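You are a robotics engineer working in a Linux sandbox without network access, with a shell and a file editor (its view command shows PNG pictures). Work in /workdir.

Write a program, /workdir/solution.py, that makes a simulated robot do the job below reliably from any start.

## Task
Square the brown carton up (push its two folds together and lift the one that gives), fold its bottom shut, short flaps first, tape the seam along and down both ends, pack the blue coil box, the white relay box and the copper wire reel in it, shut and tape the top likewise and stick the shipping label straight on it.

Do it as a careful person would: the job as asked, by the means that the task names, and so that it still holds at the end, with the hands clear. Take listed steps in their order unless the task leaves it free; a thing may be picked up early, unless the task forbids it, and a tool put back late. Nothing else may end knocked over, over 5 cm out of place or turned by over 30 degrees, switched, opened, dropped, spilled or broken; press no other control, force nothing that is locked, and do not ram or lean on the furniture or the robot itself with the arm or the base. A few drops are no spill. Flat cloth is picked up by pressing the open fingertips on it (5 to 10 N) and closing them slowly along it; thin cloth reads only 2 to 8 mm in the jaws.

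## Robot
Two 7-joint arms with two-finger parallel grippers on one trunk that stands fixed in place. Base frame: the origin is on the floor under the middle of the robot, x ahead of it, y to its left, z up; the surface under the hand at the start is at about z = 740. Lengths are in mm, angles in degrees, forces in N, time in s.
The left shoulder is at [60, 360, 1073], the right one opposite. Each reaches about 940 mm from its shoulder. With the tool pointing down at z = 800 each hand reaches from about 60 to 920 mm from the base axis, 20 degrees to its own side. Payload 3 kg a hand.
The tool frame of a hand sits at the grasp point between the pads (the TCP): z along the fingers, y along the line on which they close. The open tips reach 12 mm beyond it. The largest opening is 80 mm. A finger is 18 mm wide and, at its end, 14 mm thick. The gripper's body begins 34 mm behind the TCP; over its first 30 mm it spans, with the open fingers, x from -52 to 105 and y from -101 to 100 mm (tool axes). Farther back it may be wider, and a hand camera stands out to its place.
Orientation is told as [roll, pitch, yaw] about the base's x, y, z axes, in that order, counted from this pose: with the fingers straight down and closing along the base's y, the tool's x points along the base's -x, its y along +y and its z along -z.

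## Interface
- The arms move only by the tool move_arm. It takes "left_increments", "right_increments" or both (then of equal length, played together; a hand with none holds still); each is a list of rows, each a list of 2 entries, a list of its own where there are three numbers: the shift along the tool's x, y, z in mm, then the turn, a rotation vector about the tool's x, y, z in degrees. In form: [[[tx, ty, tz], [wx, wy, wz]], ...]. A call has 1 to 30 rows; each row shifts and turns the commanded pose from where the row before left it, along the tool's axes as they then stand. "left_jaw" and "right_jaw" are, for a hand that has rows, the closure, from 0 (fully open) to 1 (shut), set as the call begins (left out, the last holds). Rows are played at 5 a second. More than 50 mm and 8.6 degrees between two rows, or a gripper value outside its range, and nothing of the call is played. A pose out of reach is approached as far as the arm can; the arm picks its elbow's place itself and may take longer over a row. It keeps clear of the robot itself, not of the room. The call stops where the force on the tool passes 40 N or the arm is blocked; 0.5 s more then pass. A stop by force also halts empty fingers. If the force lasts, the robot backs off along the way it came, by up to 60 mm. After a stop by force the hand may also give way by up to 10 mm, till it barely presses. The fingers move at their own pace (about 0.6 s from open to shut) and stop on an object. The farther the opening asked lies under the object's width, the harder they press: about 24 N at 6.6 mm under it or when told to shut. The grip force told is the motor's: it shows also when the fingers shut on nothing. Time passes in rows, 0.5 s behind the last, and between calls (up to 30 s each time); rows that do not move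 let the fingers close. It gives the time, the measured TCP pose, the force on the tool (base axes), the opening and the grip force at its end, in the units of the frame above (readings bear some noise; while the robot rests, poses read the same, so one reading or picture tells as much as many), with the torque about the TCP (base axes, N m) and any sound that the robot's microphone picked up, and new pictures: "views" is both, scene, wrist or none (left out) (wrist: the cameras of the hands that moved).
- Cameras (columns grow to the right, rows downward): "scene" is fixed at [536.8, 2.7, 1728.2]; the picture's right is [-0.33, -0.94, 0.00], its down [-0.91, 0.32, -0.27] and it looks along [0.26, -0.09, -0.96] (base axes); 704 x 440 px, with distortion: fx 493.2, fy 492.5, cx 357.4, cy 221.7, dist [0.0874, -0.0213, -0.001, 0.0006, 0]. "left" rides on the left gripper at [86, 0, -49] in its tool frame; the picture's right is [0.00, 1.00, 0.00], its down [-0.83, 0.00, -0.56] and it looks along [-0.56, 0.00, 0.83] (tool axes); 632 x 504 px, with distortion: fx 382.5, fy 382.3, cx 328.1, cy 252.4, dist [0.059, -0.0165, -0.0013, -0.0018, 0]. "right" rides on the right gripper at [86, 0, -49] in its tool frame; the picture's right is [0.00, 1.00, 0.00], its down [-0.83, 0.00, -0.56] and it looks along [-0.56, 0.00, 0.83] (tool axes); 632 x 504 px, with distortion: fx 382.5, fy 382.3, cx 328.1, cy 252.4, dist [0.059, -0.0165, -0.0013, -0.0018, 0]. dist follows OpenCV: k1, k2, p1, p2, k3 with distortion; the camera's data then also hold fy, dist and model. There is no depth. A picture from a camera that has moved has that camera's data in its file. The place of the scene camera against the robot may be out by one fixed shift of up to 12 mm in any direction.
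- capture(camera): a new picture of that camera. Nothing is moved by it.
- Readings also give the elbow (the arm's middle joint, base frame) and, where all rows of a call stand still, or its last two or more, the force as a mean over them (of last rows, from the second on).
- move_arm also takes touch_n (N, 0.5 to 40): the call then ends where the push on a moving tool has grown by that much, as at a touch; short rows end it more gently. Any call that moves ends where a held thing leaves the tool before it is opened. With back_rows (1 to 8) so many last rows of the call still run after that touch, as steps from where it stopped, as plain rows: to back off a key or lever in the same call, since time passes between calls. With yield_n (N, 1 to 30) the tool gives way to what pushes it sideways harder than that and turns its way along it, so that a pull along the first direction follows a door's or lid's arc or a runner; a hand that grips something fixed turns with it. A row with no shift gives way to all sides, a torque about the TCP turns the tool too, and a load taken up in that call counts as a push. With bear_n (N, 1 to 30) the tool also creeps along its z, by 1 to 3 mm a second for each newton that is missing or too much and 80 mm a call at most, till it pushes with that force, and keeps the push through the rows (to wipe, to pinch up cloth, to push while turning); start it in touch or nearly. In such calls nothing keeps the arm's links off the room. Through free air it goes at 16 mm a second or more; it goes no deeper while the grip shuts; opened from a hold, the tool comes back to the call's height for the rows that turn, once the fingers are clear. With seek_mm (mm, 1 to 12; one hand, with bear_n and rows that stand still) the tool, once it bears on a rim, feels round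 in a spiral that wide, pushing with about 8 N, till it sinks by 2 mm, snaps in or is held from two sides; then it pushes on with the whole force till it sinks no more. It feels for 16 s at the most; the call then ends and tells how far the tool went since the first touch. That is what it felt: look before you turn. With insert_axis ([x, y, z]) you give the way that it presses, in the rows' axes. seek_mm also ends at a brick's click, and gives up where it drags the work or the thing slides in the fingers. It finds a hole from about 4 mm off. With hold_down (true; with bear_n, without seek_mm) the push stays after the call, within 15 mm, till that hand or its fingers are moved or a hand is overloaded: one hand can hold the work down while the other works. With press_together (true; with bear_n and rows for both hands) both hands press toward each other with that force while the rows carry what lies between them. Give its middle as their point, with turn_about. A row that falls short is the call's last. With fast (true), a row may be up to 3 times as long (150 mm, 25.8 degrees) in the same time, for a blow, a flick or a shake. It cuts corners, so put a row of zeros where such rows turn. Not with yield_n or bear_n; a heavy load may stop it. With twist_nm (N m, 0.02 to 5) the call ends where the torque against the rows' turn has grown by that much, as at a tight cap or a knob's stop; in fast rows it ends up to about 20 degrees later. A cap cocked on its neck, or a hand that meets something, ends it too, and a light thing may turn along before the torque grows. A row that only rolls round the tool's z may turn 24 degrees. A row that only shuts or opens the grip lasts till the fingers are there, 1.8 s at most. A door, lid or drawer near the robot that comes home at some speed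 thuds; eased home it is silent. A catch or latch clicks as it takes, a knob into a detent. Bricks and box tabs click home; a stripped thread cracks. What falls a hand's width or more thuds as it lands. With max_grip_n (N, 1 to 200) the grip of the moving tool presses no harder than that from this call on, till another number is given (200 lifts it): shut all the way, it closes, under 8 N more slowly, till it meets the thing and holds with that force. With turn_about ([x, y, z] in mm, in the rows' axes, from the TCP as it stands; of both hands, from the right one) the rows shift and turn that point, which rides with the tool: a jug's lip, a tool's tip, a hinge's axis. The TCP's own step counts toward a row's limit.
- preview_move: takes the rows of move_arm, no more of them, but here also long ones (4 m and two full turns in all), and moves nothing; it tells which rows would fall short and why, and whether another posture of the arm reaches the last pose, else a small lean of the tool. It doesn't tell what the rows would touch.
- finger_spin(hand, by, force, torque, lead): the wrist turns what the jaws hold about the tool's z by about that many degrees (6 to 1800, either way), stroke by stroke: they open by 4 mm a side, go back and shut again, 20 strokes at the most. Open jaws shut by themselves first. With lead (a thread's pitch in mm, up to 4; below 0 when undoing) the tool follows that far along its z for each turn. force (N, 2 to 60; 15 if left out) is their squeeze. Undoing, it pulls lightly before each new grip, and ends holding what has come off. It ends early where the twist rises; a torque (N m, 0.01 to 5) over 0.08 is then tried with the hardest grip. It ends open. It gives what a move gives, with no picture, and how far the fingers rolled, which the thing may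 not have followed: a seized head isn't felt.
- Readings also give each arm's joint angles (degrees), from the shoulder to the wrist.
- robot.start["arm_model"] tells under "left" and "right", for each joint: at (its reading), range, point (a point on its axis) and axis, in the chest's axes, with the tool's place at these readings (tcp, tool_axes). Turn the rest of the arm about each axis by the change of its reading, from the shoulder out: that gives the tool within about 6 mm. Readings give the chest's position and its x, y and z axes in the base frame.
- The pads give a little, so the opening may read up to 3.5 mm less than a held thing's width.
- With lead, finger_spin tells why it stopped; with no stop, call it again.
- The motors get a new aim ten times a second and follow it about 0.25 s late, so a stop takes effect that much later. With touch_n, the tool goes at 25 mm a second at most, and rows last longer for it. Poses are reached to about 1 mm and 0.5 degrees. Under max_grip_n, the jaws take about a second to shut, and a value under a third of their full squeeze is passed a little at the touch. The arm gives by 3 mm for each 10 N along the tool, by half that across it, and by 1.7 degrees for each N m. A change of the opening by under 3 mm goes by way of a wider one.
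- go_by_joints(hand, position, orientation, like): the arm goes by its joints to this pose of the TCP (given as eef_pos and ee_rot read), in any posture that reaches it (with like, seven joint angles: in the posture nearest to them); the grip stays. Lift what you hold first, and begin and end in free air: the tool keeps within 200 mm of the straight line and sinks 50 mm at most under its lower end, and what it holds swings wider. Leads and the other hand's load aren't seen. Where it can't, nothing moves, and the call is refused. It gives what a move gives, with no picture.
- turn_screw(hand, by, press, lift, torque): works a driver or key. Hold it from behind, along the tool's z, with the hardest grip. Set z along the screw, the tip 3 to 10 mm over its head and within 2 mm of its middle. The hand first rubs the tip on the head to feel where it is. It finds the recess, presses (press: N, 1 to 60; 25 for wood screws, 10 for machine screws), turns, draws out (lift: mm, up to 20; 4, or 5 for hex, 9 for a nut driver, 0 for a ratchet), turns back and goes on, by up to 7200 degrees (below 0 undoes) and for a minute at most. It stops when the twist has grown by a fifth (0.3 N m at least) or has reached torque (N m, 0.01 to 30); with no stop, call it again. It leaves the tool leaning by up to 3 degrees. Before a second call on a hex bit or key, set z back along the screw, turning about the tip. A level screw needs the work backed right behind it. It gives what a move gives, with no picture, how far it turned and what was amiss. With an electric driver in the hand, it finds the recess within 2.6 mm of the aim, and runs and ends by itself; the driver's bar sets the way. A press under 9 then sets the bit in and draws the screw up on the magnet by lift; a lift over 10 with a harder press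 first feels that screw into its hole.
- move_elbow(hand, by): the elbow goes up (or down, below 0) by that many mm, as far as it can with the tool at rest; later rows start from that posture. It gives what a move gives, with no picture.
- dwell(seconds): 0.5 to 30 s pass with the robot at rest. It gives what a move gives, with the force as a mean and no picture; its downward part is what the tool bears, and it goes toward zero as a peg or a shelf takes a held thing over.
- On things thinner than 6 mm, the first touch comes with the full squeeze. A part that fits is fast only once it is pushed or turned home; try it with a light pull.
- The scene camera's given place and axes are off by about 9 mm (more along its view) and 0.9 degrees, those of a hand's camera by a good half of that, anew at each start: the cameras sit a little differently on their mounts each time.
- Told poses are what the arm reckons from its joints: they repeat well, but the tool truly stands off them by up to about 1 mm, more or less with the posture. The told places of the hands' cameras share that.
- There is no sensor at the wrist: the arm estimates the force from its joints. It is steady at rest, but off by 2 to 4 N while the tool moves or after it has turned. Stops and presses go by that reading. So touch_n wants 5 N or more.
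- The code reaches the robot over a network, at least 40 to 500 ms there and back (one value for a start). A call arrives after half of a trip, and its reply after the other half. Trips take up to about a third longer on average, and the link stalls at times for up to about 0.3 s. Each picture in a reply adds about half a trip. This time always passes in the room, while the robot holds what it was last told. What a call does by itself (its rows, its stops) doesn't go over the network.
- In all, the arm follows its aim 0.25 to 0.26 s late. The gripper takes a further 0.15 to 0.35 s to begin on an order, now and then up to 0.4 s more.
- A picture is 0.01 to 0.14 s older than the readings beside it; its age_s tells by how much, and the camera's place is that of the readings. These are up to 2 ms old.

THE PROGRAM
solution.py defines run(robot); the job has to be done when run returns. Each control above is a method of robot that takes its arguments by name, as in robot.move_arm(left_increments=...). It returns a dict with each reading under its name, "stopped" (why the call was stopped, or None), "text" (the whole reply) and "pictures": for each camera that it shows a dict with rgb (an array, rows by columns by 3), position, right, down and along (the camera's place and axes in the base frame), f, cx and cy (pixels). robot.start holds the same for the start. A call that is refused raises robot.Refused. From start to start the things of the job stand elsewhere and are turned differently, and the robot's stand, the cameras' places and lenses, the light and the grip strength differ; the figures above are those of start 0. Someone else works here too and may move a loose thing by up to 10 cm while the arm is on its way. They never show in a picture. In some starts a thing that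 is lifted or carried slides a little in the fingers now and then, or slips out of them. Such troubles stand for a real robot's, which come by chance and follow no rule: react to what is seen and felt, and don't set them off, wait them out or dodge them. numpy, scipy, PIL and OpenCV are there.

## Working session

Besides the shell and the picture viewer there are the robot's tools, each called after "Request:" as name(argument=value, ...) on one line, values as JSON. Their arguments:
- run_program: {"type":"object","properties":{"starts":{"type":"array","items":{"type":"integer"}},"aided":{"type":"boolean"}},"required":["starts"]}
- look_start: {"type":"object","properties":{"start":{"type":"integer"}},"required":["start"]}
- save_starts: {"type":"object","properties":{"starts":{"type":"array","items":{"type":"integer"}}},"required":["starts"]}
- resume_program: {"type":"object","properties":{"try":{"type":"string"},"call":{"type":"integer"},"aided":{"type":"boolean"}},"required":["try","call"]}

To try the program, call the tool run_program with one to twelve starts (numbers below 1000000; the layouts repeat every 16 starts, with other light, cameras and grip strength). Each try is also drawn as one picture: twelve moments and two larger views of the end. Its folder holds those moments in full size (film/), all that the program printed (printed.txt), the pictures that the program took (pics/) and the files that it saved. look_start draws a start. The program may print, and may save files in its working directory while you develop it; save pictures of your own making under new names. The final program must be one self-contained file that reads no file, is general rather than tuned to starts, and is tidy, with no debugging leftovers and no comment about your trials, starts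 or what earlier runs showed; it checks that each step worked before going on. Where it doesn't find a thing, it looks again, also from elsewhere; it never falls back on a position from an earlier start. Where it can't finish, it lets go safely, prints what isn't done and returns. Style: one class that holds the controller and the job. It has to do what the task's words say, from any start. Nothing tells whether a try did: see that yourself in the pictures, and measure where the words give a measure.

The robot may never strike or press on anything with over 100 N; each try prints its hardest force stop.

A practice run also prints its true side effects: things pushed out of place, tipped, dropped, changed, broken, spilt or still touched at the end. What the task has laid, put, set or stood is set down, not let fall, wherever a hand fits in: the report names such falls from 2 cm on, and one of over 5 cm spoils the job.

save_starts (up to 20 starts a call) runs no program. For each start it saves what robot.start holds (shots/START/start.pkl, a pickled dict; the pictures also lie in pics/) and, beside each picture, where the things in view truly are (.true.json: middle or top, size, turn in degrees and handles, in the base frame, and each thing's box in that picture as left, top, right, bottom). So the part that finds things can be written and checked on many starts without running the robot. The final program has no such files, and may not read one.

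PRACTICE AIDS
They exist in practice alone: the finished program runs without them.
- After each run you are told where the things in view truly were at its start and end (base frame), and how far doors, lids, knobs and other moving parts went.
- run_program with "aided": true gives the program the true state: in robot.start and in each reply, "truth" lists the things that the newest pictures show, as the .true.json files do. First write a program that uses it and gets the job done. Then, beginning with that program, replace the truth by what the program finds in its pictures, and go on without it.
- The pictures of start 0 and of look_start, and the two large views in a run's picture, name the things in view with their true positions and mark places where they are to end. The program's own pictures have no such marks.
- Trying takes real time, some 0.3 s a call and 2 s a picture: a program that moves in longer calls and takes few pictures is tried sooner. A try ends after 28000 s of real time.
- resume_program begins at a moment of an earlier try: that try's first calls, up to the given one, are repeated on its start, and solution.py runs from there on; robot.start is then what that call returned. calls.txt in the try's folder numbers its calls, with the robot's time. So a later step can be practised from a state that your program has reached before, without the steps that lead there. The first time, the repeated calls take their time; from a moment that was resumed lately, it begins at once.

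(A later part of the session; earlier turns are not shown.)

```bash
cd /workdir && cat src/1_head.py
```

```text
"""Erect a carton, tape its bottom, pack three goods, tape its top and label it.

Lengths are in mm and angles in degrees, in the robot's base frame. A pose is a pair
(position, rotation matrix); a place on the table is an array (x, y, yaw). Round the
standing carton, s runs along the seam away from the robot and w across it to the left.
"""

from functools import lru_cache
from itertools import product
from types import SimpleNamespace

import cv2
import numpy as np
from scipy.spatial import ConvexHull
from scipy.spatial.transform import Rotation

X, Y, Z = np.eye(3)
HANDS = {"left": 1, "right": -1}
TOOL_DOWN = np.diag([-1.0, 1.0, -1.0])
TABLE = 740.4
HOVER = 115.0  # how far back from a grasp the hand stops to look

# Places that suit the arms' reach: for working on the carton, and for turning it between the hands.
WORK = np.array([680.0, -120.0, -28.0])
TURNING = np.array([660.0, -135.0, 0.0])

# Carton: half the inner length and width, card thickness, flap length, half wall heights.
LONG, SHORT, CARD, FLAP, LONG_WALL, SHORT_WALL = 110.0, 75.0, 3.5, 76.0, 50.5, 47.0
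FAR, LEFT, NEAR, RIGHT = 4, 5, 6, 7  # a carton's state: x, y, yaw, corner angle, these flaps
MIDDLE = {"bottom up": 866.5, "upright": 792.5, "on end": 853.9}

BLUE, WHITE, REEL = "blue coil box", "white relay box", "copper wire reel"
GUN, LABEL = "tape gun", "shipping label"


# ---------------------------------------------------------------- geometry

def vec(*values):
    return np.array(values, float)


def unit(v):
    return v / np.linalg.norm(v)


def sin(angle):
    return np.sin(np.radians(angle))


def cos(angle):
    return np.cos(np.radians(angle))


def wrap(angle, middle=0.0, period=360.0):
    """The angle equal to this one, modulo the period, that is nearest to the middle."""
    return (angle - middle + period / 2) % period - period / 2 + middle


def azimuth(v):
    return np.degrees(np.arctan2(v[1], v[0]))


def axes(yaw):
    """The level directions ahead and to the left at this yaw."""
    return vec(cos(yaw), sin(yaw), 0), vec(-sin(yaw), cos(yaw), 0)


def turn(axis, angle):
    return Rotation.from_rotvec(axis * np.radians(angle)).as_matrix()


def frame(z, x):
    """The tool rotation with the fingers along z and the camera on the side of x."""
    z = unit(z)
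    x = unit(x - z * (x @ z))
    return np.column_stack([x, np.cross(z, x), z])


def leaning(side, lean):
    """Fingers down, camera on this side, the hand leaning that way by so many degrees."""
    return frame(-Z * cos(lean) - side * sin(lean), side)


def at_tip(point, rotation, x=0.0, y=0.0):
    """The pose that puts this spot of the fingers' end on the point."""
    return point - rotation @ vec(x, y, 12), rotation


def shifted(pose, shift):
    return pose[0] + shift, pose[1]


def looking(eye, target):
    """The pose of a hand whose camera stands at the eye and looks at the target."""
    along = unit(target - eye)
    side = -unit(vec(along[0], along[1], 0))
    rotation = leaning(side, np.degrees(np.arccos(-along[2])) - 34)
    return eye - rotation @ vec(86, 0, -49), rotation


def on_table(place, height=0.0):
    return vec(place[0], place[1], TABLE + height)


def placed(points, place):
    return points @ np.array([*axes(place[2]), Z]) + on_table(place)


def block(x, y, z, spacing=np.inf):
    """Corners of a block with these ranges, or a lattice of points through it."""
    ranges = [np.linspace(r[0], r[-1], len(r) + int((r[-1] - r[0]) / spacing)) for r in (x, y, z)]
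    return np.array(list(product(*ranges)))


def level_grid(middle, half, cell):
    rows, columns = np.mgrid[-half[0]:half[0] + 1, -half[1]:half[1] + 1]
    return middle + cell * np.dstack([rows, columns, 0 * rows])


def plate(length, width, *heights):
    return block((-length / 2, length / 2), (-width / 2, width / 2), heights)


def disc(radius, *heights, x=0.0, y=0.0):
    return np.array([(x + radius * cos(a), y + radius * sin(a), height)
                     for height in heights for a in range(0, 360, 15)])


def prism(points):
    """An obstacle: the upright prism round these points, up to the highest of them."""
    return ConvexHull(points[:, :2]).equations, points[:, 2].max()


def distances(points, obstacles):
    least = np.full(points.shape[:-1], np.inf)
    for sides, top in obstacles:
        beside = (points[..., :2] @ sides[:, :2].T + sides[:, 2]).max(axis=-1)
        least = np.minimum(least, np.maximum(beside, points[..., 2] - top))
    return least


def clearance(points, obstacles):
    return distances(points, obstacles).min()


@lru_cache(maxsize=64)
def hand_parts(opening, spacing=np.inf):
    """Blocks of the gripper in its tool frame: four of the fingers, body, plug, camera, wrist."""
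    gap = opening / 2
    finger = [block((-9, 9), (gap, gap + 14), (-9, 12), spacing),
              block((-11, 11), (gap, gap + 24), (-34, -9), spacing)]
    return [*finger, *(part * vec(1, -1, 1) for part in finger),
            block((-31, 31), (-101, 101), (-100, -34), spacing),
            block((-52, -31), (-11, 11), (-100, -45), spacing),
            block((70, 105), (-22, 22), (-70, -34), spacing),
            block((-45, 45), (-45, 45), (-240, -100), 2 * spacing)]


def hand_points(poses, opening):
    points = np.vstack(hand_parts(opening, 18))
    return np.vstack([position + points @ rotation.T for position, rotation in poses])


def hand_room(hand, poses, opening, obstacles):
    """How far a hand keeps from the obstacles and the end of its reach; negative if it can't get there."""
    spare = min(spare_reach(hand, pose) for pose in poses) + 5
    if spare < 0 or not all(-202 < wrist_roll(hand, pose) < 111 for pose in poses):
        return -1.0
    points = hand_points(poses, opening)
    points = points[points[:, 2] < max(top for _, top in obstacles) + 25]
    return min(spare, clearance(points, obstacles), points[:, 2].min() - TABLE + 5)


def shoulder(hand):
    return vec(60, 360 * HANDS[hand], 1073)


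def spare_reach(hand, pose):
    """How much farther the wrist could stretch at this pose."""
    fingers = pose[1][:, 2]
    arm = pose[0] - 210 * fingers - shoulder(hand)
    along = arm @ fingers
    return 719 - np.hypot(along, np.linalg.norm(arm - along * fingers) - 88)


def within_reach(hand, pose, spare=10):
    """This pose in free air, drawn in toward the shoulder as far as need be."""
    while spare_reach(hand, pose) < spare:
        pose = shifted(pose, 4 * unit((shoulder(hand) - pose[0]) * vec(1, 1, 0)))
    return pose


def wrist_roll(hand, pose):
    """About the angle of the last joint, which turns from -209 to 119; the arms mirror each other."""
    return wrap(HANDS[hand] * (azimuth(pose[1][:, 1]) - 90 - azimuth(pose[0] - shoulder(hand))), -45)


def tracks_along(paths, step, degrees, rest):
    """Each hand's poses row by row along its path, all passing their waypoints together."""
    length = max(map(len, paths.values()))
    paths = {hand: path + path[-1:] * (length - len(path)) for hand, path in paths.items()}
    tracks = {hand: path[:1] for hand, path in paths.items()}
    for leg in range(1, length):
        legs = {hand: vec(*increments(path[leg - 1:leg + 1])[0]) for hand, path in paths.items()}
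        count = int(np.ceil(max(max(np.linalg.norm(shift) / step, np.linalg.norm(spin) / degrees)
                                for shift, spin in legs.values()) - 1e-6))
        for (hand, (shift, spin)), row in product(legs.items(), range(1, count + 1)):
            position, rotation = paths[hand][leg - 1]
            share = row / count
            pose = position + rotation @ shift * share, rotation @ turn(spin, share)
            tracks[hand].append(within_reach(hand, pose, 4) if row < count else pose)
    return {hand: track + track[-1:] * max(rest, len(track) == 1) for hand, track in tracks.items()}


def increments(poses):
    """The shift and the turn from each pose to the next, in the tool's axes."""
    return [[(a[1].T @ (b[0] - a[0])).tolist(), Rotation.from_matrix(a[1].T @ b[1]).as_rotvec(True).tolist()]
            for a, b in zip(poses, poses[1:])]


def solve(residuals, start, prior, spread, noise):
    """Robust Gauss-Newton steps on residuals in pixels, with a Gaussian prior."""
    x = start.copy()
    for _ in range(3):
        r = residuals(x)
        slope = np.column_stack([(residuals(x + step) - r) / 0.01 for step in 0.01 * np.eye(len(x))])
        weighted = slope.T / (1 + (r / noise) ** 2) / 4
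        x -= np.linalg.solve(weighted @ slope + np.diag(spread ** -2.0),
                             weighted @ r + (x - prior) / spread ** 2)
    return x


def ramp(value, low, high):
    return np.clip((value - low) / (high - low), 0, 1)


# ---------------------------------------------------------------- poses at the carton

def at_left_fold(site, lean, out, up):
    """The left fingers as a stop at the left fold of the lying carton."""
    w = axes(site[2])[1]
    return at_tip(on_table(site, up) + w * (LONG + out), leaning(w, lean), x=-9)


def at_right_fold(site, angle, press, up=0.0):
    """The right fingers pushing at the right fold, as it rises about the lower wall's edge."""
    w = axes(site[2])[1]
    out = LONG + 2 * SHORT * cos(angle) + CARD * sin(angle) - press
    return at_tip(on_table(site, 2 * SHORT * sin(angle) - 5 + up) - w * out,
                  leaning(w, np.interp(angle, [0, 30], [5, 0])), x=9)


def astride_fold(site, angle, press, aside=0.0):
    """The right jaws, 50 mm open, astride the risen fold and pressing it toward its hinge."""
    u, w = axes(site[2])
    lean = np.interp(angle, [90, 150], [15, 0])
    drop = 50 * sin(lean)
    if angle < 90 - lean:
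        aside += drop * sin(lean) / cos(lean) - CARD * sin(angle)
    else:
        aside += ((drop - CARD) * cos(angle) - CARD) / sin(angle)
    fold = on_table(site, 6.6 - drop) - w * LONG + (Z * sin(angle) - w * cos(angle)) * (2 * SHORT - press)
    return at_tip(fold + w * aside, frame(w * sin(lean) - Z * cos(lean), -u), y=-25)


def standing_place(site):
    """Where the carton is stood up: in reach of both hands, and near to where it was opened."""
    return vec(TURNING[0], np.clip(site[1], -200, TURNING[1]), 0)


def squeezing(point, yaw, half, pitch):
    """Both hands' fingertips on two opposite walls, this far to either side of the point."""
    s, w = axes(yaw)
    down = s * sin(pitch) - Z * cos(pitch)
    return [at_tip(point + side * w * half, frame(down * cos(42) - side * w * sin(42), side * w), x=-9)
            for side in HANDS.values()]


def tumbling(tumble, start, end, progress, lift, press):
    """Both hands' poses part of the way through a turn of the carton between them."""
    place, angle = start + (end - start) * progress, tumble.angle * progress
    s, w = axes(place[2])
    middle = on_table(place, tumble.heights[0] * cos(angle) + tumble.heights[1] * abs(sin(angle)) + lift)
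    point = middle + turn(w, angle) @ (s * tumble.grip[0] + Z * tumble.grip[1])
    return squeezing(point, place[2], tumble.half - press, tumble.pitch - angle)


# Turns of the carton between both hands: the angle, the heights of its middle before and after,
# half its width, the grip's place (ahead, up) from its middle, and the hands' pitch at first.
STAND_UP = SimpleNamespace(angle=90, heights=(78.5, 126.1), half=113.5, grip=(-15, 36.5), pitch=50)
SWIVEL = SimpleNamespace(angle=0, heights=(126.1, 0), half=78.5, grip=(-20, 15), pitch=25)
ONTO_END = SimpleNamespace(angle=-90, heights=(126.1, 113.5), half=78.5, grip=(0, 16), pitch=-40)
ONTO_BOTTOM = SimpleNamespace(angle=-90, heights=(113.5, 52.1), half=78.5, grip=(16, 50), pitch=-52)


def outside_flap(hinge, out, angle, radius, lean, gap=0.0):
    """Fingers on the outer face of a flap; while it hangs outward, their side rides its edge."""
    along, face = Z * cos(angle) - out * sin(angle), out * cos(angle) + Z * sin(angle)
    rotation = leaning(out, lean)
    if angle < -lean:
        edge = hinge + along * FLAP + face * CARD
        return at_tip(edge + rotation[:, 2] * (FLAP - radius) + out * (gap + 2), rotation, x=-9)
    return at_tip(hinge + along * radius + face * (CARD + gap), rotation,
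                  x=9 if face @ rotation[:, 0] < 0 else -9)


def inside_flap(hinge, out, angle, radius, lean, gap=0.0):
    """Fingertips on the inner face of a flap."""
    along, face = Z * cos(angle) - out * sin(angle), out * cos(angle) + Z * sin(angle)
    return at_tip(hinge + along * radius - face * gap, leaning(out, lean), x=9)


def rolling(top, yaw, along, height, slope, pitch, press):
    """The right hand's pose that presses the gun's roller on a point of the seam's line.

    The surface there faces `slope` degrees from up toward +s; the gun points `pitch` degrees
    down. `press` is about the force, by which the arm and the gun in the jaws give way.
    """
    s, w = axes(yaw)
    normal = s * sin(slope) + Z * cos(slope)
    ahead, back = s * cos(pitch) - Z * sin(pitch), s * sin(pitch) + Z * cos(pitch)
    roller = top + s * along + Z * height + 12 * normal - press * (0.4 * normal + back * (back @ normal))
    return roller - 178 * ahead + 36 * back, frame(w, -ahead)


# ---------------------------------------------------------------- models

def carton_plates(state, stance):
    """The corners of the carton's four walls and eight flaps, for a state and a stance.

    Lying, its place is that of the wall on the table; else that of its middle.
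    """
    across = SHORT * vec(cos(state[3]), sin(state[3]), 0)
    corners = np.array([LONG * X - across, LONG * X + across, across - LONG * X, -LONG * X - across])
    along = np.roll(corners, -1, axis=0) - corners
    along /= np.linalg.norm(along, axis=1, keepdims=True)
    out = np.cross(along, Z)
    ends = np.stack([corners, np.roll(corners, -1, axis=0)], axis=1)
    rim = np.outer([SHORT_WALL, LONG_WALL] * 2, Z)

    def slabs(ends, span, thickness):
        steps = np.stack([0 * span, span, thickness, span + thickness], axis=1)
        return (ends[:, :, None] + steps[:, None]).reshape(4, 8, 3)

    plates = [slabs(ends - rim[:, None], 2 * rim, CARD * out)]
    lower = np.full(4, 0.0 if stance in ("lying", "bottom up") else 90.0)
    for up, angles in ((1, state[4:8, None]), (-1, lower[:, None])):
        face = out * cos(angles) + up * Z * sin(angles)
        hinge = (ends + (up * rim + CARD / 2 * (out - face))[:, None]
                 + 3 * np.stack([along, -along], axis=1))
        plates.append(slabs(hinge, FLAP * (up * Z * cos(angles) - out * sin(angles)), CARD * face))
    plates = np.concatenate(plates)
    if stance == "lying":
        return placed((plates + across) @ np.array([-Y, Z, -X]) + CARD * Z, state)
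    if stance == "on end":
        plates = plates @ np.array([-Z, Y, X])
    return placed(plates + (MIDDLE[stance] - TABLE) * Z, state)


def form_of(size, zones, margin, parts, feature, solids=None, period=180, grip=0, presses=None):
    """One way in which a thing may lie.

    `size` is that of the part to grip, which is `grip` ahead of its place. `zones` are areas of
    one tone each, painted in order inside a `margin`. The outline of `parts` is an edge in
    `feature`. `solids` are obstacles, and `presses` are spots on it to slide it by.
    """
    solids = solids or [plate(*size[:2], 0, size[2])]
    rims = [solid[ConvexHull(solid[:, :2]).vertices] * (1, 1, 0) for solid in solids]
    footprint = np.vstack([np.vstack(np.linspace(rim, np.roll(rim, 1, axis=0), 2 + 24 // len(rim))[1:])
                           for rim in rims])
    return SimpleNamespace(size=size, zones=zones, margin=margin, parts=parts, feature=feature,
                           solids=solids, period=period, grip=grip, footprint=footprint,
                           presses=presses or [(0, 0, size[2])])


def plain_box(colour, *size):
    """A box that has fallen so that its printed top isn't up."""
    top, whole = plate(*size), plate(*size[:2], 0, size[2])
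    if colour == "white":
        return form_of(size, [("white", top)], "table", [top], "bright")
    return form_of(size, [("any", whole), ("blue", top)], "not blue", [whole], "blue")


# The forms of each thing, the usual one first. The gun's place is that of the grip on its handle;
# its second form is face down. The label's yaw points from its free end into the feeder.
FORMS = {
    BLUE: [form_of((95, 52, 36), [("blue", plate(95, 52, 36)), ("light", plate(80, 38, 36))], "not blue",
                   [plate(80, 38, 36)], "not blue"),
           plain_box("blue", 95, 36, 52), plain_box("blue", 95, 52, 36)],
    WHITE: [form_of((70, 45, 34), [("white", plate(70, 45, 34)), ("print", plate(48, 26, 34))], "table",
                    [plate(70, 45, 34)], "bright"),
            plain_box("white", 70, 34, 45), plain_box("white", 70, 45, 34)],
    REEL: [form_of((50, 50, 40), [("dark", disc(25, 40))], "not dark",
                   [disc(25, 40)], "dark", [disc(25, 0, 40)], period=1),
           form_of((50, 40, 50), [("any", plate(50, 40, 5, 45)), ("card", plate(26, 20, 45))], "not card",
                   [disc(23, -17, 17)[:, [0, 2, 1]] + 25 * Z], "card")],
    GUN: [form_of((40, 22.5, 30.6),
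                  [("card", disc(52, 52, x=74, y=26.5)), ("red", disc(35, 53, x=74, y=26.5)),
                   ("red", block((-110, 8), (-10, 10), (43,)))], "not red",
                  [disc(35.5, 53, x=74, y=26.5), block((-116, 14), (-10, 10), (15, 42))], "red",
                  [disc(54, 0, 58, x=74, y=26.5), block((-116, 30), (-11, 40), (0, 44)),
                   block((110, 192), (-50, 10), (0, 58))], period=360, presses=[(0, 0, 42), (74, 26, 56), (-90, 0, 28)]),
          form_of((40, 22.5, 20),
                  [("card", disc(50, 10, 56, x=72, y=-26.5)), ("any", block((-5, 185), (-45, 30), (60,))),
                   ("red", block((-110, -8), (-9, 9), (10, 30)))], "not red",
                  [block((-116, -2), (-10, 10), (-13, 13)) @ turn(Y, 5) + 24 * Z], "red",
                  [disc(54, 0, 64, x=74, y=-26.5), block((-116, 30), (-40, 11), (0, 50)),
                   block((110, 192), (-10, 50), (0, 72))], period=360, grip=-95,
                  presses=[(60, -18, 60), (-30, 0, 36), (-90, 0, 30)])],
    LABEL: [form_of((100, 64, 75),
                    [("dark", block((-14, 92), (-58, 58), (74.6,))), ("light", plate(100, 64, 74.6))], "any",
                    [plate(100, 64, 74.6)], "bright",
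                    [block((-26, 96), (-61, 61), (0, 75)), plate(100, 64, 0, 75)], period=360)],
}

# How each good is packed: the hand's lean, the grip's shift from the middle and its depth, the
# fingers' place (s, w) in the carton, their lean along the seam, and the good's height at release.
PACKING = {BLUE: (20, 30, 12, (60, 50), 27, 12.4), WHITE: (20, 15, 12, (-6, 50), 0, 12.6),
           REEL: (-33, 0, 16, (-6, -35), 0, 7.6)}
GOODS = tuple(PACKING)

# The gun's handle and its roll of tape, in the frame of the hand that holds it.
HELD_GUN = block((-14, 90), (-10.5, 10.5), (-13.4, -5)), disc(53, -24, 24, x=-74, y=26.5)

# Edge features: weights on (warmth, redness, brightness), their range, the least step.
FEATURES = {
    "card": ((1, 0, 0), 0.05, 0.45, 0.15),
    "not card": ((-1, 0, 0), -0.45, -0.05, 0.15),
    "blue": ((-1, 0, 0), 0.05, 0.8, 0.2),
    "not blue": ((1, 0, 0), -0.8, -0.05, 0.2),
    "red": ((0, 1, 0), 0.4, 0.9, 0.15),
    "bright": ((0, 0, 1), -1.0, 1.5, 0.06),
    "dark": ((-1, 0, -1), -0.5, 1.4, 0.2),
}
```

```bash
cd /workdir && cat src/2_motion.py src/4_plan.py
```

```text
class CartonPacker:
    """The controller of both arms, the vision and the job.

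    A step that goes wrong raises RuntimeError; it is then tried again from what is seen.
    """

    def __init__(self, robot):
        self.robot = robot
        self.readings = robot.start
        self.aim = {hand: self.pose(hand) for hand in HANDS}
        self.heard = ""
        self.pictures = {}
        self.grey = {}
        self.mounts = {camera: np.zeros(6) for camera in ("scene", *HANDS)}
        self.places = {}
        self.forms = {name: forms[0] for name, forms in FORMS.items()}
        self.clutter = []
        self.table = None
        self.carton = None
        self.stance = "lying"
        self.before_turn = None
        self.site = None
        self.held = {}
        self.filled = {}
        self.gun_home = None

    # ------------------------------------------------------------ motion

    def pose(self, hand):
        angles = Rotation.from_euler("xyz", self.readings[hand + "_ee_rot"], degrees=True)
        return vec(*self.readings[hand + "_eef_pos"]), angles.as_matrix() @ TOOL_DOWN

    def force(self, hand):
        return vec(*self.readings.get(hand + "_mean force", self.readings[hand + "_wrist_force"]))

    def opening(self, hand):
        return self.readings[hand + "_gripper_width"]

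    def call(self, control, **arguments):
        """Work one control; keep its readings, sounds and pictures."""
        try:
            reply = getattr(self.robot, control)(**arguments)
        except self.robot.Refused as refusal:
            raise RuntimeError(f"{control} was refused: {refusal}") from refusal
        if control != "capture":
            self.readings = reply
            self.pictures = {}
        self.heard += str(reply.get("heard") or "")
        for camera, shot in (reply.get("pictures") or {}).items():
            self.pictures[camera] = self.develop(camera, shot)
        return reply

    def move(self, left=None, right=None, step=40, degrees=8, rest=0, jaws=None, views=None,
             touch=None):
        """Lead the hands through poses in step with each other; True if a touch ended it.

        Slow work in contact that a brief knock has stopped is taken up once more, more slowly.
        """
        tracks = tracks_along({hand: [self.aim[hand], *([path] if isinstance(path, tuple) else path)]
                               for hand, path in zip(HANDS, (left, right)) if path is not None},
                              step, degrees, rest)
        options = {hand + "_jaw": 1 - opening / 80 for hand, opening in (jaws or {}).items()}
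        if touch:
            options["touch_n"] = touch
        self.heard = ""
        total = max(map(len, tracks.values())) - 1
        for first in range(0, total, 30):
            if views and first + 30 >= total:
                options["views"] = views
            for hand, track in tracks.items():
                options[hand + "_increments"] = increments(track[first:first + 31])
            reply = self.call("move_arm", **options)
            trouble = reply["stopped"]
            if max(np.linalg.norm(self.pose(hand)[0] - track[:first + 31][-1][0])
                   for hand, track in tracks.items()) > 6:
                trouble = trouble or next((key for key in reply if "out of reach" in key), None)
            if not trouble:
                continue
            self.aim.update({hand: self.pose(hand) for hand in tracks})
            if touch and "as was asked" in trouble:
                return True
            if "left the tool" in trouble:
                self.held = {hand: held for hand, held in self.held.items() if self.opening(hand) > 10}
            if "passed its limit" not in trouble or not 2.5 < step <= 15:
                raise RuntimeError(trouble)
            gaps = sum(np.linalg.norm([pose[0] - self.aim[hand][0] for pose in track], axis=1)
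                       for hand, track in tracks.items())
            row = first + gaps[first:first + 30].argmin()
            return self.move(**{hand: track[row:] for hand, track in tracks.items()},
                             step=2.5, degrees=degrees, rest=rest, views=views, touch=touch)
        self.aim.update({hand: track[-1] for hand, track in tracks.items()})
        return False

    def travel(self, left=None, right=None, **options):
        """Move through free air, turning each wrist the way it can, and take up any drift."""
        paths = {}
        for hand, path in (("left", left), ("right", right)):
            if path is None:
                continue
            paths[hand] = [path] if isinstance(path, tuple) else list(path)
            paths[hand][:-1] = [within_reach(hand, pose) for pose in paths[hand][:-1]]
            start, end = self.aim[hand], paths[hand][0]
            rolls = wrist_roll(hand, start), wrist_roll(hand, end)
            if abs(rolls[1] - rolls[0]) > 120:
                middle = (start[0] + end[0]) / 2
                heading = azimuth(middle - shoulder(hand)) + HANDS[hand] * np.mean(rolls)
                paths[hand].insert(0, (middle, leaning(-axes(heading)[0], 0)))
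        self.move(**paths, rest=1, **options)
        for hand in paths:
            if hand not in self.held and np.linalg.norm(self.pose(hand)[0] - self.aim[hand][0]) > 2.5:
                self.aim[hand] = self.pose(hand)

    def grip(self, hand, opening):
        """Set the jaws, wait for them, and return the opening that they reach."""
        self.move(**{hand: self.aim[hand]}, rest=4, jaws={hand: opening})
        return self.opening(hand)

    def rise(self, *hands, height=960):
        """Lift the hands straight up, and inward only as far as their reach asks."""
        self.move(**{hand: within_reach(hand, shifted(self.aim[hand], max(0, height - self.aim[hand][0][2]) * Z))
                     for hand in hands})

    def park(self, *hands):
        """Take the hands out of the scene camera's view of the table."""
        self.travel(**{hand: (vec(370, 540 * HANDS[hand], 1030), TOOL_DOWN) for hand in hands},
                    views="scene")

    def lookout(self, hand):
        """The pose from which a hand's camera sees the whole carton from its own side."""
        return looking(vec(575, -120 + 290 * HANDS[hand], 1130), on_table(WORK, 100))

    def unwind(self, *hands):
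        """Bring arms whose joints have drifted back to a plain posture; only in free air."""
        for hand in hands:
            joints = self.readings[hand + "_joint angles"]
            if abs(joints[2]) < 25 and abs(joints[4]) < 60 and joints[5] > 15:
                continue
            position, rotation = self.aim[hand]
            angles = Rotation.from_matrix(rotation @ TOOL_DOWN).as_euler("xyz", degrees=True)
            like = [-HANDS[hand] * azimuth(position - shoulder(hand)), 10, 0, 110, 0, 60,
                    wrist_roll(hand, self.aim[hand])]
            try:
                self.call("go_by_joints", hand=hand, position=position.tolist(),
                          orientation=angles.tolist(), like=[float(angle) for angle in like])
            except RuntimeError as trouble:
                print(f"The {hand} arm keeps its posture: {trouble}")
            self.aim[hand] = self.pose(hand)

    # ------------------------------------------------------------ planning

    def solids(self, *names):
        return [prism(placed(solid, self.places[name])) for name in names for solid in self.forms[name].solids]

    def obstacles(self, *but):
        """All that stands on the table, except the carton and the things named."""
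        return self.clutter + self.solids(*(name for name in self.places if name not in but))

    def carton_solid(self, state=None, stance=None):
        state = self.carton if state is None else state
        return prism(carton_plates(state, stance or self.stance).reshape(-1, 3))

    def tumble_room(self, tumble, start, end):
        """The points that the hands sweep in a turn of the carton, and their spare reach."""
        pairs = [tumbling(tumble, start, end, progress, 0, press)
                 for progress, press in ((0, -18), (0.5, 0), (1, -18))]
        spare = min(spare_reach(hand, pose) for pair in pairs for hand, pose in zip(HANDS, pair))
        return hand_points([pose for pair in pairs for pose in pair], 44), spare

    def opening_room(self, site):
        """The points that carton and hands sweep from here until it stands, and the spare reach."""
        flat = block((-128, 128), (-262, 112), (0,), 20)
        overfolded = block((-128, 128), (0,), (0, 106), 20) @ np.array([X, Y, Y + Z]) + 112 * Y
        left = [at_left_fold(site, 0, 12, 1), at_left_fold(site, 24, 20, 8), at_left_fold(site, 24, 45, 12)]
        right = [at_right_fold(site, 0, -12, 6), astride_fold(site, 133, 0)]
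        hands, spare = self.tumble_room(STAND_UP, site, standing_place(site))
        points = [placed(flat, self.carton[:3] + (site - self.carton[:3]) * k) for k in (0.25, 0.5, 0.75, 1)]
        points += [placed(overfolded, site), hand_points(left + right, 56), hands]
        return np.vstack(points), min(spare, *(spare_reach("left", pose) for pose in left),
                                      *(spare_reach("right", pose) for pose in right))

    def working_room(self):
        """The points that carton and hands sweep low over the table once it stands."""
        footprints = [placed(disc(radius, 0), place) for radius in (50, 100, 145)
                      for place in (WORK, TURNING, standing_place(self.site))]
        return np.vstack([*footprints, *(self.tumble_room(tumble, TURNING, TURNING)[0]
                                         for tumble in (ONTO_END, ONTO_BOTTOM))])

    def choose_site(self):
        """Where to open the carton: in reach, clear of what stays, and with few goods in the way."""
        fixed, goods = self.obstacles(*GOODS), [self.solids(name) for name in GOODS]

        def cost(site):
            points, spare = self.opening_room(site)
            return (30 * max(0, 20 - clearance(points[points[:, 2] < TABLE + 60], fixed))
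                    + 30 * max(0, 20 - spare) + 60 * sum(clearance(points, good) < 15 for good in goods)
                    + abs(site - vec(680, -150, 5)) @ vec(0.8, 0.2, 2))

        sites = product(np.arange(self.table[0][0] + 70, 711, 20), range(-260, 1, 15), (0, 8, 16))
        return min((vec(*site) for site in sites), key=cost)

    def grasp_pose(self, name, place, grasp):
        form = self.forms[name]
        ahead = axes(wrap(place[2], grasp.heading, min(form.period, 180)))[0]
        middle = placed(vec(form.grip, 0, form.size[2] - grasp.depth), place)
        return at_tip(middle + ahead * grasp.shift, leaning(-ahead, grasp.lean))

    def grasp_room(self, name, place, grasp, obstacles):
        """The room that a hand has on its way to a grasp; negative if it can't get there."""
        pose = self.grasp_pose(name, place, grasp)
        poses = [pose, shifted(pose, -50 * pose[1][:, 2]), shifted(pose, -HOVER * pose[1][:, 2]),
                 shifted(pose, 60 * Z)]
        return hand_room(grasp.hand, poses, grasp.opening, obstacles)

    def grasps(self, name, place, ways, obstacles):
        """The possible grasps of these ways (hand, lean, shift, depth), the best first."""
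        headings = place[2] + np.arange(0, 360, np.clip(self.forms[name].period, 15, 180))
        rated = []
        for (hand, lean, shift, depth), heading in product(ways, headings):
            grasp = SimpleNamespace(hand=hand, lean=lean, shift=shift, depth=depth, heading=heading,
                                    opening=self.forms[name].size[1] + 22)
            room = self.grasp_room(name, place, grasp, obstacles)
            if room > 4:
                roll = wrist_roll(hand, self.grasp_pose(name, place, grasp))
                rated.append((min(room, 15) - abs(lean) / 3 - abs(roll + 45) / 30
                              - 10 * (hand == "right"), grasp))
        return [grasp for _, grasp in sorted(rated, key=lambda pair: -pair[0])]

    def packing_obstacles(self, name):
        """What will stand round a good when its turn comes to be packed."""
        open_carton = (self.carton_solid() if self.stance == "upright"
                       else self.carton_solid(vec(*WORK, 90, -62, -62, -62, -62), "upright"))
        return self.obstacles(*GOODS[:GOODS.index(name) + 1]) + [open_carton]

    def packing_grasps(self, name, place, obstacles=None):
        return self.grasps(name, place, [("left", *PACKING[name][:3])],
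                           obstacles or self.packing_obstacles(name))

    def moving_grasps(self, name, place, obstacles, hands=HANDS):
        near_end = (self.forms[name].size[0] / 2 - 20) * (name != REEL)
        ways = [(hand, lean, shift, 14) for hand in (["right"] if name == GUN else hands)
                for lean, shift in ((0, 0), (-15, 0), (-30, 0), (-35, near_end), (-50, 1.25 * near_end))]
        return self.grasps(name, place, ways, obstacles)

    def free_room(self, name, places, obstacles):
        """How far a thing at each of these places keeps from all else; negative if at the table's edge."""
        points = np.array([placed(self.forms[name].footprint, place) for place in places])
        inside = np.minimum(points[..., :2] - self.table[0], self.table[1] - points[..., :2]).min(axis=2)
        return np.minimum(distances(points, obstacles), 10 * (inside - 16)).min(axis=1)

    def settled(self, name, place, keep_free, later, margin=0):
        """Whether a good stands out of the way on the left; given what stands `later`, fit to pack."""
        if clearance(keep_free, [prism(placed(self.forms[name].solids[0], place))]) < 12 + margin:
            return False
        return place[1] > 60 if later is None else any(
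            self.grasp_room(name, place, grasp, later) > 3 + margin
            for grasp in self.packing_grasps(name, place, later))

    def plan_shift(self, name, keep_free, anchor, to_pack, beyond=-60):
        """A spot, and the grasps here and there, that bring a good on toward packing, or None.

        The spot is out of the way, fit for packing if that is asked, and as near to the anchor as can be;
        or else it is one where the left hand can take over.
        """
        start, thing = self.places[name], self.forms[name]
        obstacles, later = self.obstacles(name) + [self.carton_solid()], self.packing_obstacles(name)
        grasps = self.moving_grasps(name, start, obstacles)
        kinds = [next(grasp for grasp in grasps if (grasp.hand, grasp.lean) == kind)
                 for kind in dict.fromkeys((grasp.hand, grasp.lean) for grasp in grasps)]
        if not grasps:
            return None
        spots = [vec(*spot) for spot in product(range(600, 860, 15), np.arange(beyond, 400, 15),
                                                range(0, thing.period, 30))]
        spots.sort(key=lambda spot: np.linalg.norm(spot[:2] - anchor)
                   + abs(wrap(spot[2] - start[2], 0, thing.period)) / 6)
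        rooms = self.free_room(name, spots, obstacles) if spots else []

        def for_good(spot):
            return self.settled(name, spot, keep_free, later if to_pack else None, 6)

        def for_now(spot):
            return (all(grasp.hand == "right" for grasp in grasps)
                    and self.moving_grasps(name, spot, obstacles, ["left"]))

        for suits, options, (least, most) in product(
                (for_good, for_now), (kinds[:2], kinds[2:]), ((30, np.inf), (14, 30))):
            for spot in (spot for spot, room in zip(spots, rooms)
                         if options and least < room <= most and suits(spot)):
                turns = spot[2] + np.arange(0, 360, max(thing.period, 15))
                for grasp in options:
                    for heading in sorted(turns, key=lambda heading: abs(wrap(heading - grasp.heading))):
                        setting = SimpleNamespace(**{**vars(grasp), "heading": heading})
                        if self.grasp_room(name, spot, setting, obstacles) > 9:
                            return spot, grasp, setting
        return None

    def nudging(self, place, hand, lean, roll, press):
        """Shut fingertips on top of a thing; the hand leans toward its shoulder."""
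        point = placed(vec(*press), place)
        rotation = leaning(axes(azimuth(point - shoulder(hand)))[0], -lean) @ turn(Z, -HANDS[hand] * roll)
        return at_tip(point + Z * (abs(rotation[2, :2]) @ (9, 14)), rotation)

    def plan_nudge(self, name):
        """A near place to slide a thing to, where it can be gripped, and the hand's way; or None."""
        start, obstacles = self.places[name], self.obstacles(name) + [self.carton_solid()]
        if self.moving_grasps(name, start, obstacles):
            return None
        least = min(8, self.free_room(name, [start], obstacles)[0] - 2)
        ways = list(product(HANDS, (0, 20, 35, 45), (180, 90, 270, 45, 20, 0), self.forms[name].presses))
        for distance, heading in product((40, 60, 80, 110, 150, 200, 260), range(0, 360, 20)):
            path = [start + axes(heading)[0] * distance * share for share in (0, 0.25, 0.5, 0.75, 1)]
            if (self.free_room(name, path, obstacles).min() > least
                    and all(self.moving_grasps(name, place, obstacles) for place in path[-2:])):
                for way in sorted(ways, key=lambda way: way[1]):
                    if hand_room(way[0], [self.nudging(place, *way) for place in path[::2]], 4, obstacles) > 3:
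                        return path[-1], way
        return None

    def plan_return(self):
        """The next move that brings the gun, face up, toward its own place."""
        start, obstacles = self.places[GUN], self.obstacles(GUN) + [self.carton_solid()]
        grasps = self.moving_grasps(GUN, start, obstacles)
        if not grasps and (plan := self.plan_nudge(GUN)):
            return self.nudge, *plan
        face_down = self.forms[GUN].grip != 0
        for offset in product((0, -40), (0, 50, 100), (0, -15, -30, -45)):
            spot = self.gun_home + offset
            if clearance(placed(FORMS[GUN][0].footprint, spot), obstacles) < 10 * any(offset):
                continue
            for grasp in grasps:
                setting = SimpleNamespace(**vars(grasp))
                setting.heading += spot[2] - start[2] + 180 * face_down
                setting.lean *= not face_down
                if (self.grasp_room(GUN, spot, setting, obstacles) > 4
                        and wrist_roll("right", self.grasp_pose(GUN, spot, setting)) > -182):
                    return self.turn_face_up if face_down else self.shift, spot, grasp, setting
        raise RuntimeError("the gun can't be gripped where it lies")

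    def plan_move(self, names, keep_free, anchor, to_pack):
        """The next move for one of these goods, or for another one in their way; or None."""
        names = sorted(names, key=lambda name: np.linalg.norm(self.places[name][:2] - anchor))
        for name in names:
            if plan := self.plan_shift(name, keep_free, anchor, name in to_pack):
                return self.shift, name, *plan
        for name in names:
            if plan := self.plan_nudge(name):
                return self.nudge, name, *plan
        for name in (name for name in GOODS if name in self.places and name not in names):
            if plan := self.plan_shift(name, keep_free, anchor, name in to_pack, self.places[name][1] + 25):
                return self.shift, name, *plan
        return None

    def plan_moves(self, goods, keep_free):
        """The shortest sequence found that settles these goods; if need be, only the first fit to pack."""
        real, best = self.places, None
        for to_pack, anchor in product((goods, goods[:1]), ((660, 270), (600, 400), (780, 220), (600, 200))):
            self.places, moves = dict(real), []
            while len(moves) < (4 + 4 * (len(to_pack) == 1) if best is None else len(best) - 1) + 1:
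                names = [name for name in goods if not self.settled(
                    name, self.places[name], keep_free, self.packing_obstacles(name) if name in to_pack else None)]
                move = names and self.plan_move(names, keep_free, anchor, to_pack)
                if not move:
                    best = best if names else moves
                    break
                moves.append(move)
                self.places[move[1]] = move[2]
            if best is not None and (len(best) < 3 or anchor == (600, 200)):
                break
        self.places = real
        if best is None:
            raise RuntimeError("there is no room to arrange the goods")
        return best
```

```bash
cd /workdir && sed -n '/drop 0.5/,$p' runs/076_start21/log.txt | cut -c1-220; ls runs/076_start21/rec
```

```text
== drop 0.5
141 441.2 body>take_gun r[ 562 -500 1049] e2.3 F[-1 -1  1] w45.0  
142 444.2 body>take_gun>pick r[ 733 -670  884] e2.0 F[ 0 -2 -1] w60.0  PIC
      spot tape gun 0 right [ 733.8 -674.2   11.8] sc0.84 sh0.72 err [ 2.  -1.  -0.2] 
143 446.8 body>take_gun>pick r[ 736 -673  814] e2.1 F[ 0 -2  0] w60.0  
144 449.6 body>take_gun>pick r[ 736 -673  769] e2.4 F[1 1 1] w60.0  
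145 452.1 body>take_gun>pick>grip r[ 736 -673  769] e2.2 F[0 1 1] w22.1  
146 454.3 body>take_gun>rise r[ 735 -673  968] e2.5 F[ 0  1 -6] w21.9 T-0.02 el1253  
147 458.2 body>take_gun r[ 739 -467 1063] e1.9 F[ 0  6 -6] w21.9 T0.48 el1259  PIC
      !inhand tape gun [-33.   17.4  -0.4] [60.2  0.2 -0.5]
148 460.4 body>grip r[ 738 -466 1063] e1.3 F[ 1  6 -4] w39.9 T0.35 el1259 thud 
149 461.6 body>let_go>rise l[ 368  539 1052] e3.0 F[ 0 -1  0] w43.9  
150 462.7 body>let_go>rise r[ 739 -466 1084] e1.4 F[ 2  6 -5] w39.9  
152 472.2 body>fetch_gun>find>park l[ 370  539 1030] e1.3 F[-1  0  2] w43.9 r[ 371 -541 1030] e1.1 F[1 3 0] w39.9  PIC
      spot tape gun 0 scene None err None None
      spot tape gun 1 scene [ 860.1 -381.8 -103.4] sc0.80 sh0.78 err None 
153 482.4 body>fetch_gun r[ 777 -414 1010] e1.8 F[1 1 2] w80.0  PIC
      spot tape gun 1 right [ 860.5 -376.1 -104.6] sc0.77 sh0.64 err [ 1.3  0.2 -0.6] 
154 485.2 body>fetch_gun>nudge>park l[ 370  540 1030] e0.6 F[ 0 -1  1] w43.9  PIC
155 488.1 body>fetch_gun>nudge>drag r[ 829 -429  836] e1.5 F[-1  3  0] w3.6  
156 490.1 body>fetch_gun>nudge>drag r[ 829 -429  811] e3.4 F[1 1 5] w3.8  
157 492.0 body>fetch_gun>nudge>drag r[ 792 -416  811] e2.8 F[3 2 5] w3.8  
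158 494.1 body>fetch_gun>nudge>drag r[ 791 -415  973] e0.9 F[1 2 2] w3.6  
159 495.2 body>fetch_gun>nudge>rise r[ 791 -415  972] e1.2 F[1 2 2] w3.6  
160 498.9 body>fetch_gun>nudge>find>park l[ 370  539 1030] e1.0 F[-2  0  1] w43.9 r[ 371 -541 1030] e1.9 F[0 1 0] w3.6  PIC
      spot tape gun 0 scene None err None None
      spot tape gun 1 scene [ 826.8 -365.8 -102.1] sc0.73 sh0.78 err None 
      spot tape gun 0 scene None err None None
      spot tape gun 1 scene [ 826.8 -365.8 -102.1] sc0.73 sh0.78 err None 
161 515.8 body>fetch_gun r[ 746 -402 1011] e1.7 F[0 2 4] w79.6  PIC
      spot tape gun 1 right [ 826.3 -359.9 -104. ] sc0.73 sh0.57 err [ 1.1 -0.3 -1. ] 
162 522.3 body>fetch_gun>turn_face_up>pick r[ 832 -343  849] e1.8 F[ 0  4 -4] w44.5  
163 523.9 body>fetch_gun>turn_face_up>pick r[ 840 -305  793] e0.6 F[-1  5 -3] w44.5  
164 525.7 body>fetch_gun>turn_face_up>pick r[ 842 -300  787] e37.0 F[ 1 -2  2] w44.5   STOP stopped in row 3 (right hand): the force on the tool changed by as much as was asked; the commanded 
FAILED the fingers met something above the tape gun
165 526.9 body>let_go>rise l[ 370  539 1051] e1.3 F[-2  3  0] w43.9  
166 529.0 body>let_go>rise r[ 840 -302  998] e3.8 F[ 1 -2 -2] w44.5  
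167 533.4 body>fetch_gun>find>park l[ 370  539 1030] e0.8 F[-2 -2 -1] w43.9 r[ 368 -544 1023] e8.0 F[ 1 -3  3] w44.5  PIC
      spot tape gun 0 scene None err None None
      spot tape gun 1 scene [ 830.1 -360.8 -102.1] sc0.75 sh0.78 err None 
168 543.7 body>fetch_gun r[ 749 -399 1012] e1.2 F[-1 -2  6] w79.6  PIC
      spot tape gun 1 right [ 828.6 -355.4 -104.2] sc0.73 sh0.51 err [ 1.4 -0.1 -0.2] 
169 550.0 body>fetch_gun>turn_face_up>pick r[ 836 -340  851] e2.2 F[1 1 0] w44.5  
170 551.5 body>fetch_gun>turn_face_up>pick r[ 846 -302  794] e3.0 F[ 2 -2  0] w44.5  
171 553.5 body>fetch_gun>turn_face_up>pick r[ 847 -296  787] e37.5 F[2 1 1] w44.5   STOP stopped in row 3 (right hand): the force on the tool changed by as much as was asked; the commanded 
FAILED the fingers met something above the tape gun
172 554.6 body>let_go>rise l[ 370  539 1051] e1.0 F[ 0  2 -1] w43.9  
173 556.7 body>let_go>rise r[ 845 -298  998] e3.5 F[0 2 2] w44.5  
174 561.2 body>fetch_gun>find>park l[ 370  539 1031] e1.1 F[-3  0  2] w43.9 r[ 368 -542 1023] e7.4 F[ 0 -3  6] w44.5  PIC
      spot tape gun 0 scene None err None None
      spot tape gun 1 scene [ 831.6 -357.4 -102.2] sc0.72 sh0.78 err None 
175 571.7 body>fetch_gun r[ 749 -395 1011] e1.1 F[-1 -1  7] w79.6  PIC
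      spot tape gun 1 right [ 830.4 -351.7 -104.3] sc0.72 sh0.53 err [ 1.2 -0.4 -0.3] 
176 578.4 body>fetch_gun>turn_face_up>pick r[ 831 -362  826] e3.0 F[-1  2  2] w44.5  
177 579.9 body>fetch_gun>turn_face_up>pick r[ 846 -315  804] e22.6 F[-3 -6 34] w44.5  
179 583.4 body>fetch_gun>turn_face_up>pick r[ 850 -307  804] e59.9 F[1 1 3] w44.5   STOP stopped in row 5 (right hand): the force on the tool changed by as much as was asked; the commanded 
179 583.4 body>fetch_gun>turn_face_up>pick r[ 850 -307  804] e59.9 F[1 1 3] w44.5   STOP stopped in row 5 (right hand): the force on the tool changed by as much as was asked; the commanded 
FAILED the fingers met something above the tape gun
180 584.5 body>let_go>rise l[ 370  540 1052] e1.7 F[-2 -2  0] w43.9  
181 586.4 body>let_go>rise r[ 848 -308  999] e2.4 F[1 1 0] w44.5  
   T [814.0, -352.0, 767.0] -104.0 176
118.pkl
123.pkl
128.pkl
129.pkl
138.pkl
140.pkl
142.pkl
147.pkl
152.pkl
153.pkl
154.pkl
160.pkl
161.pkl
167.pkl
168.pkl
174.pkl
175.pkl
182.pkl
183.pkl
184.pkl
```

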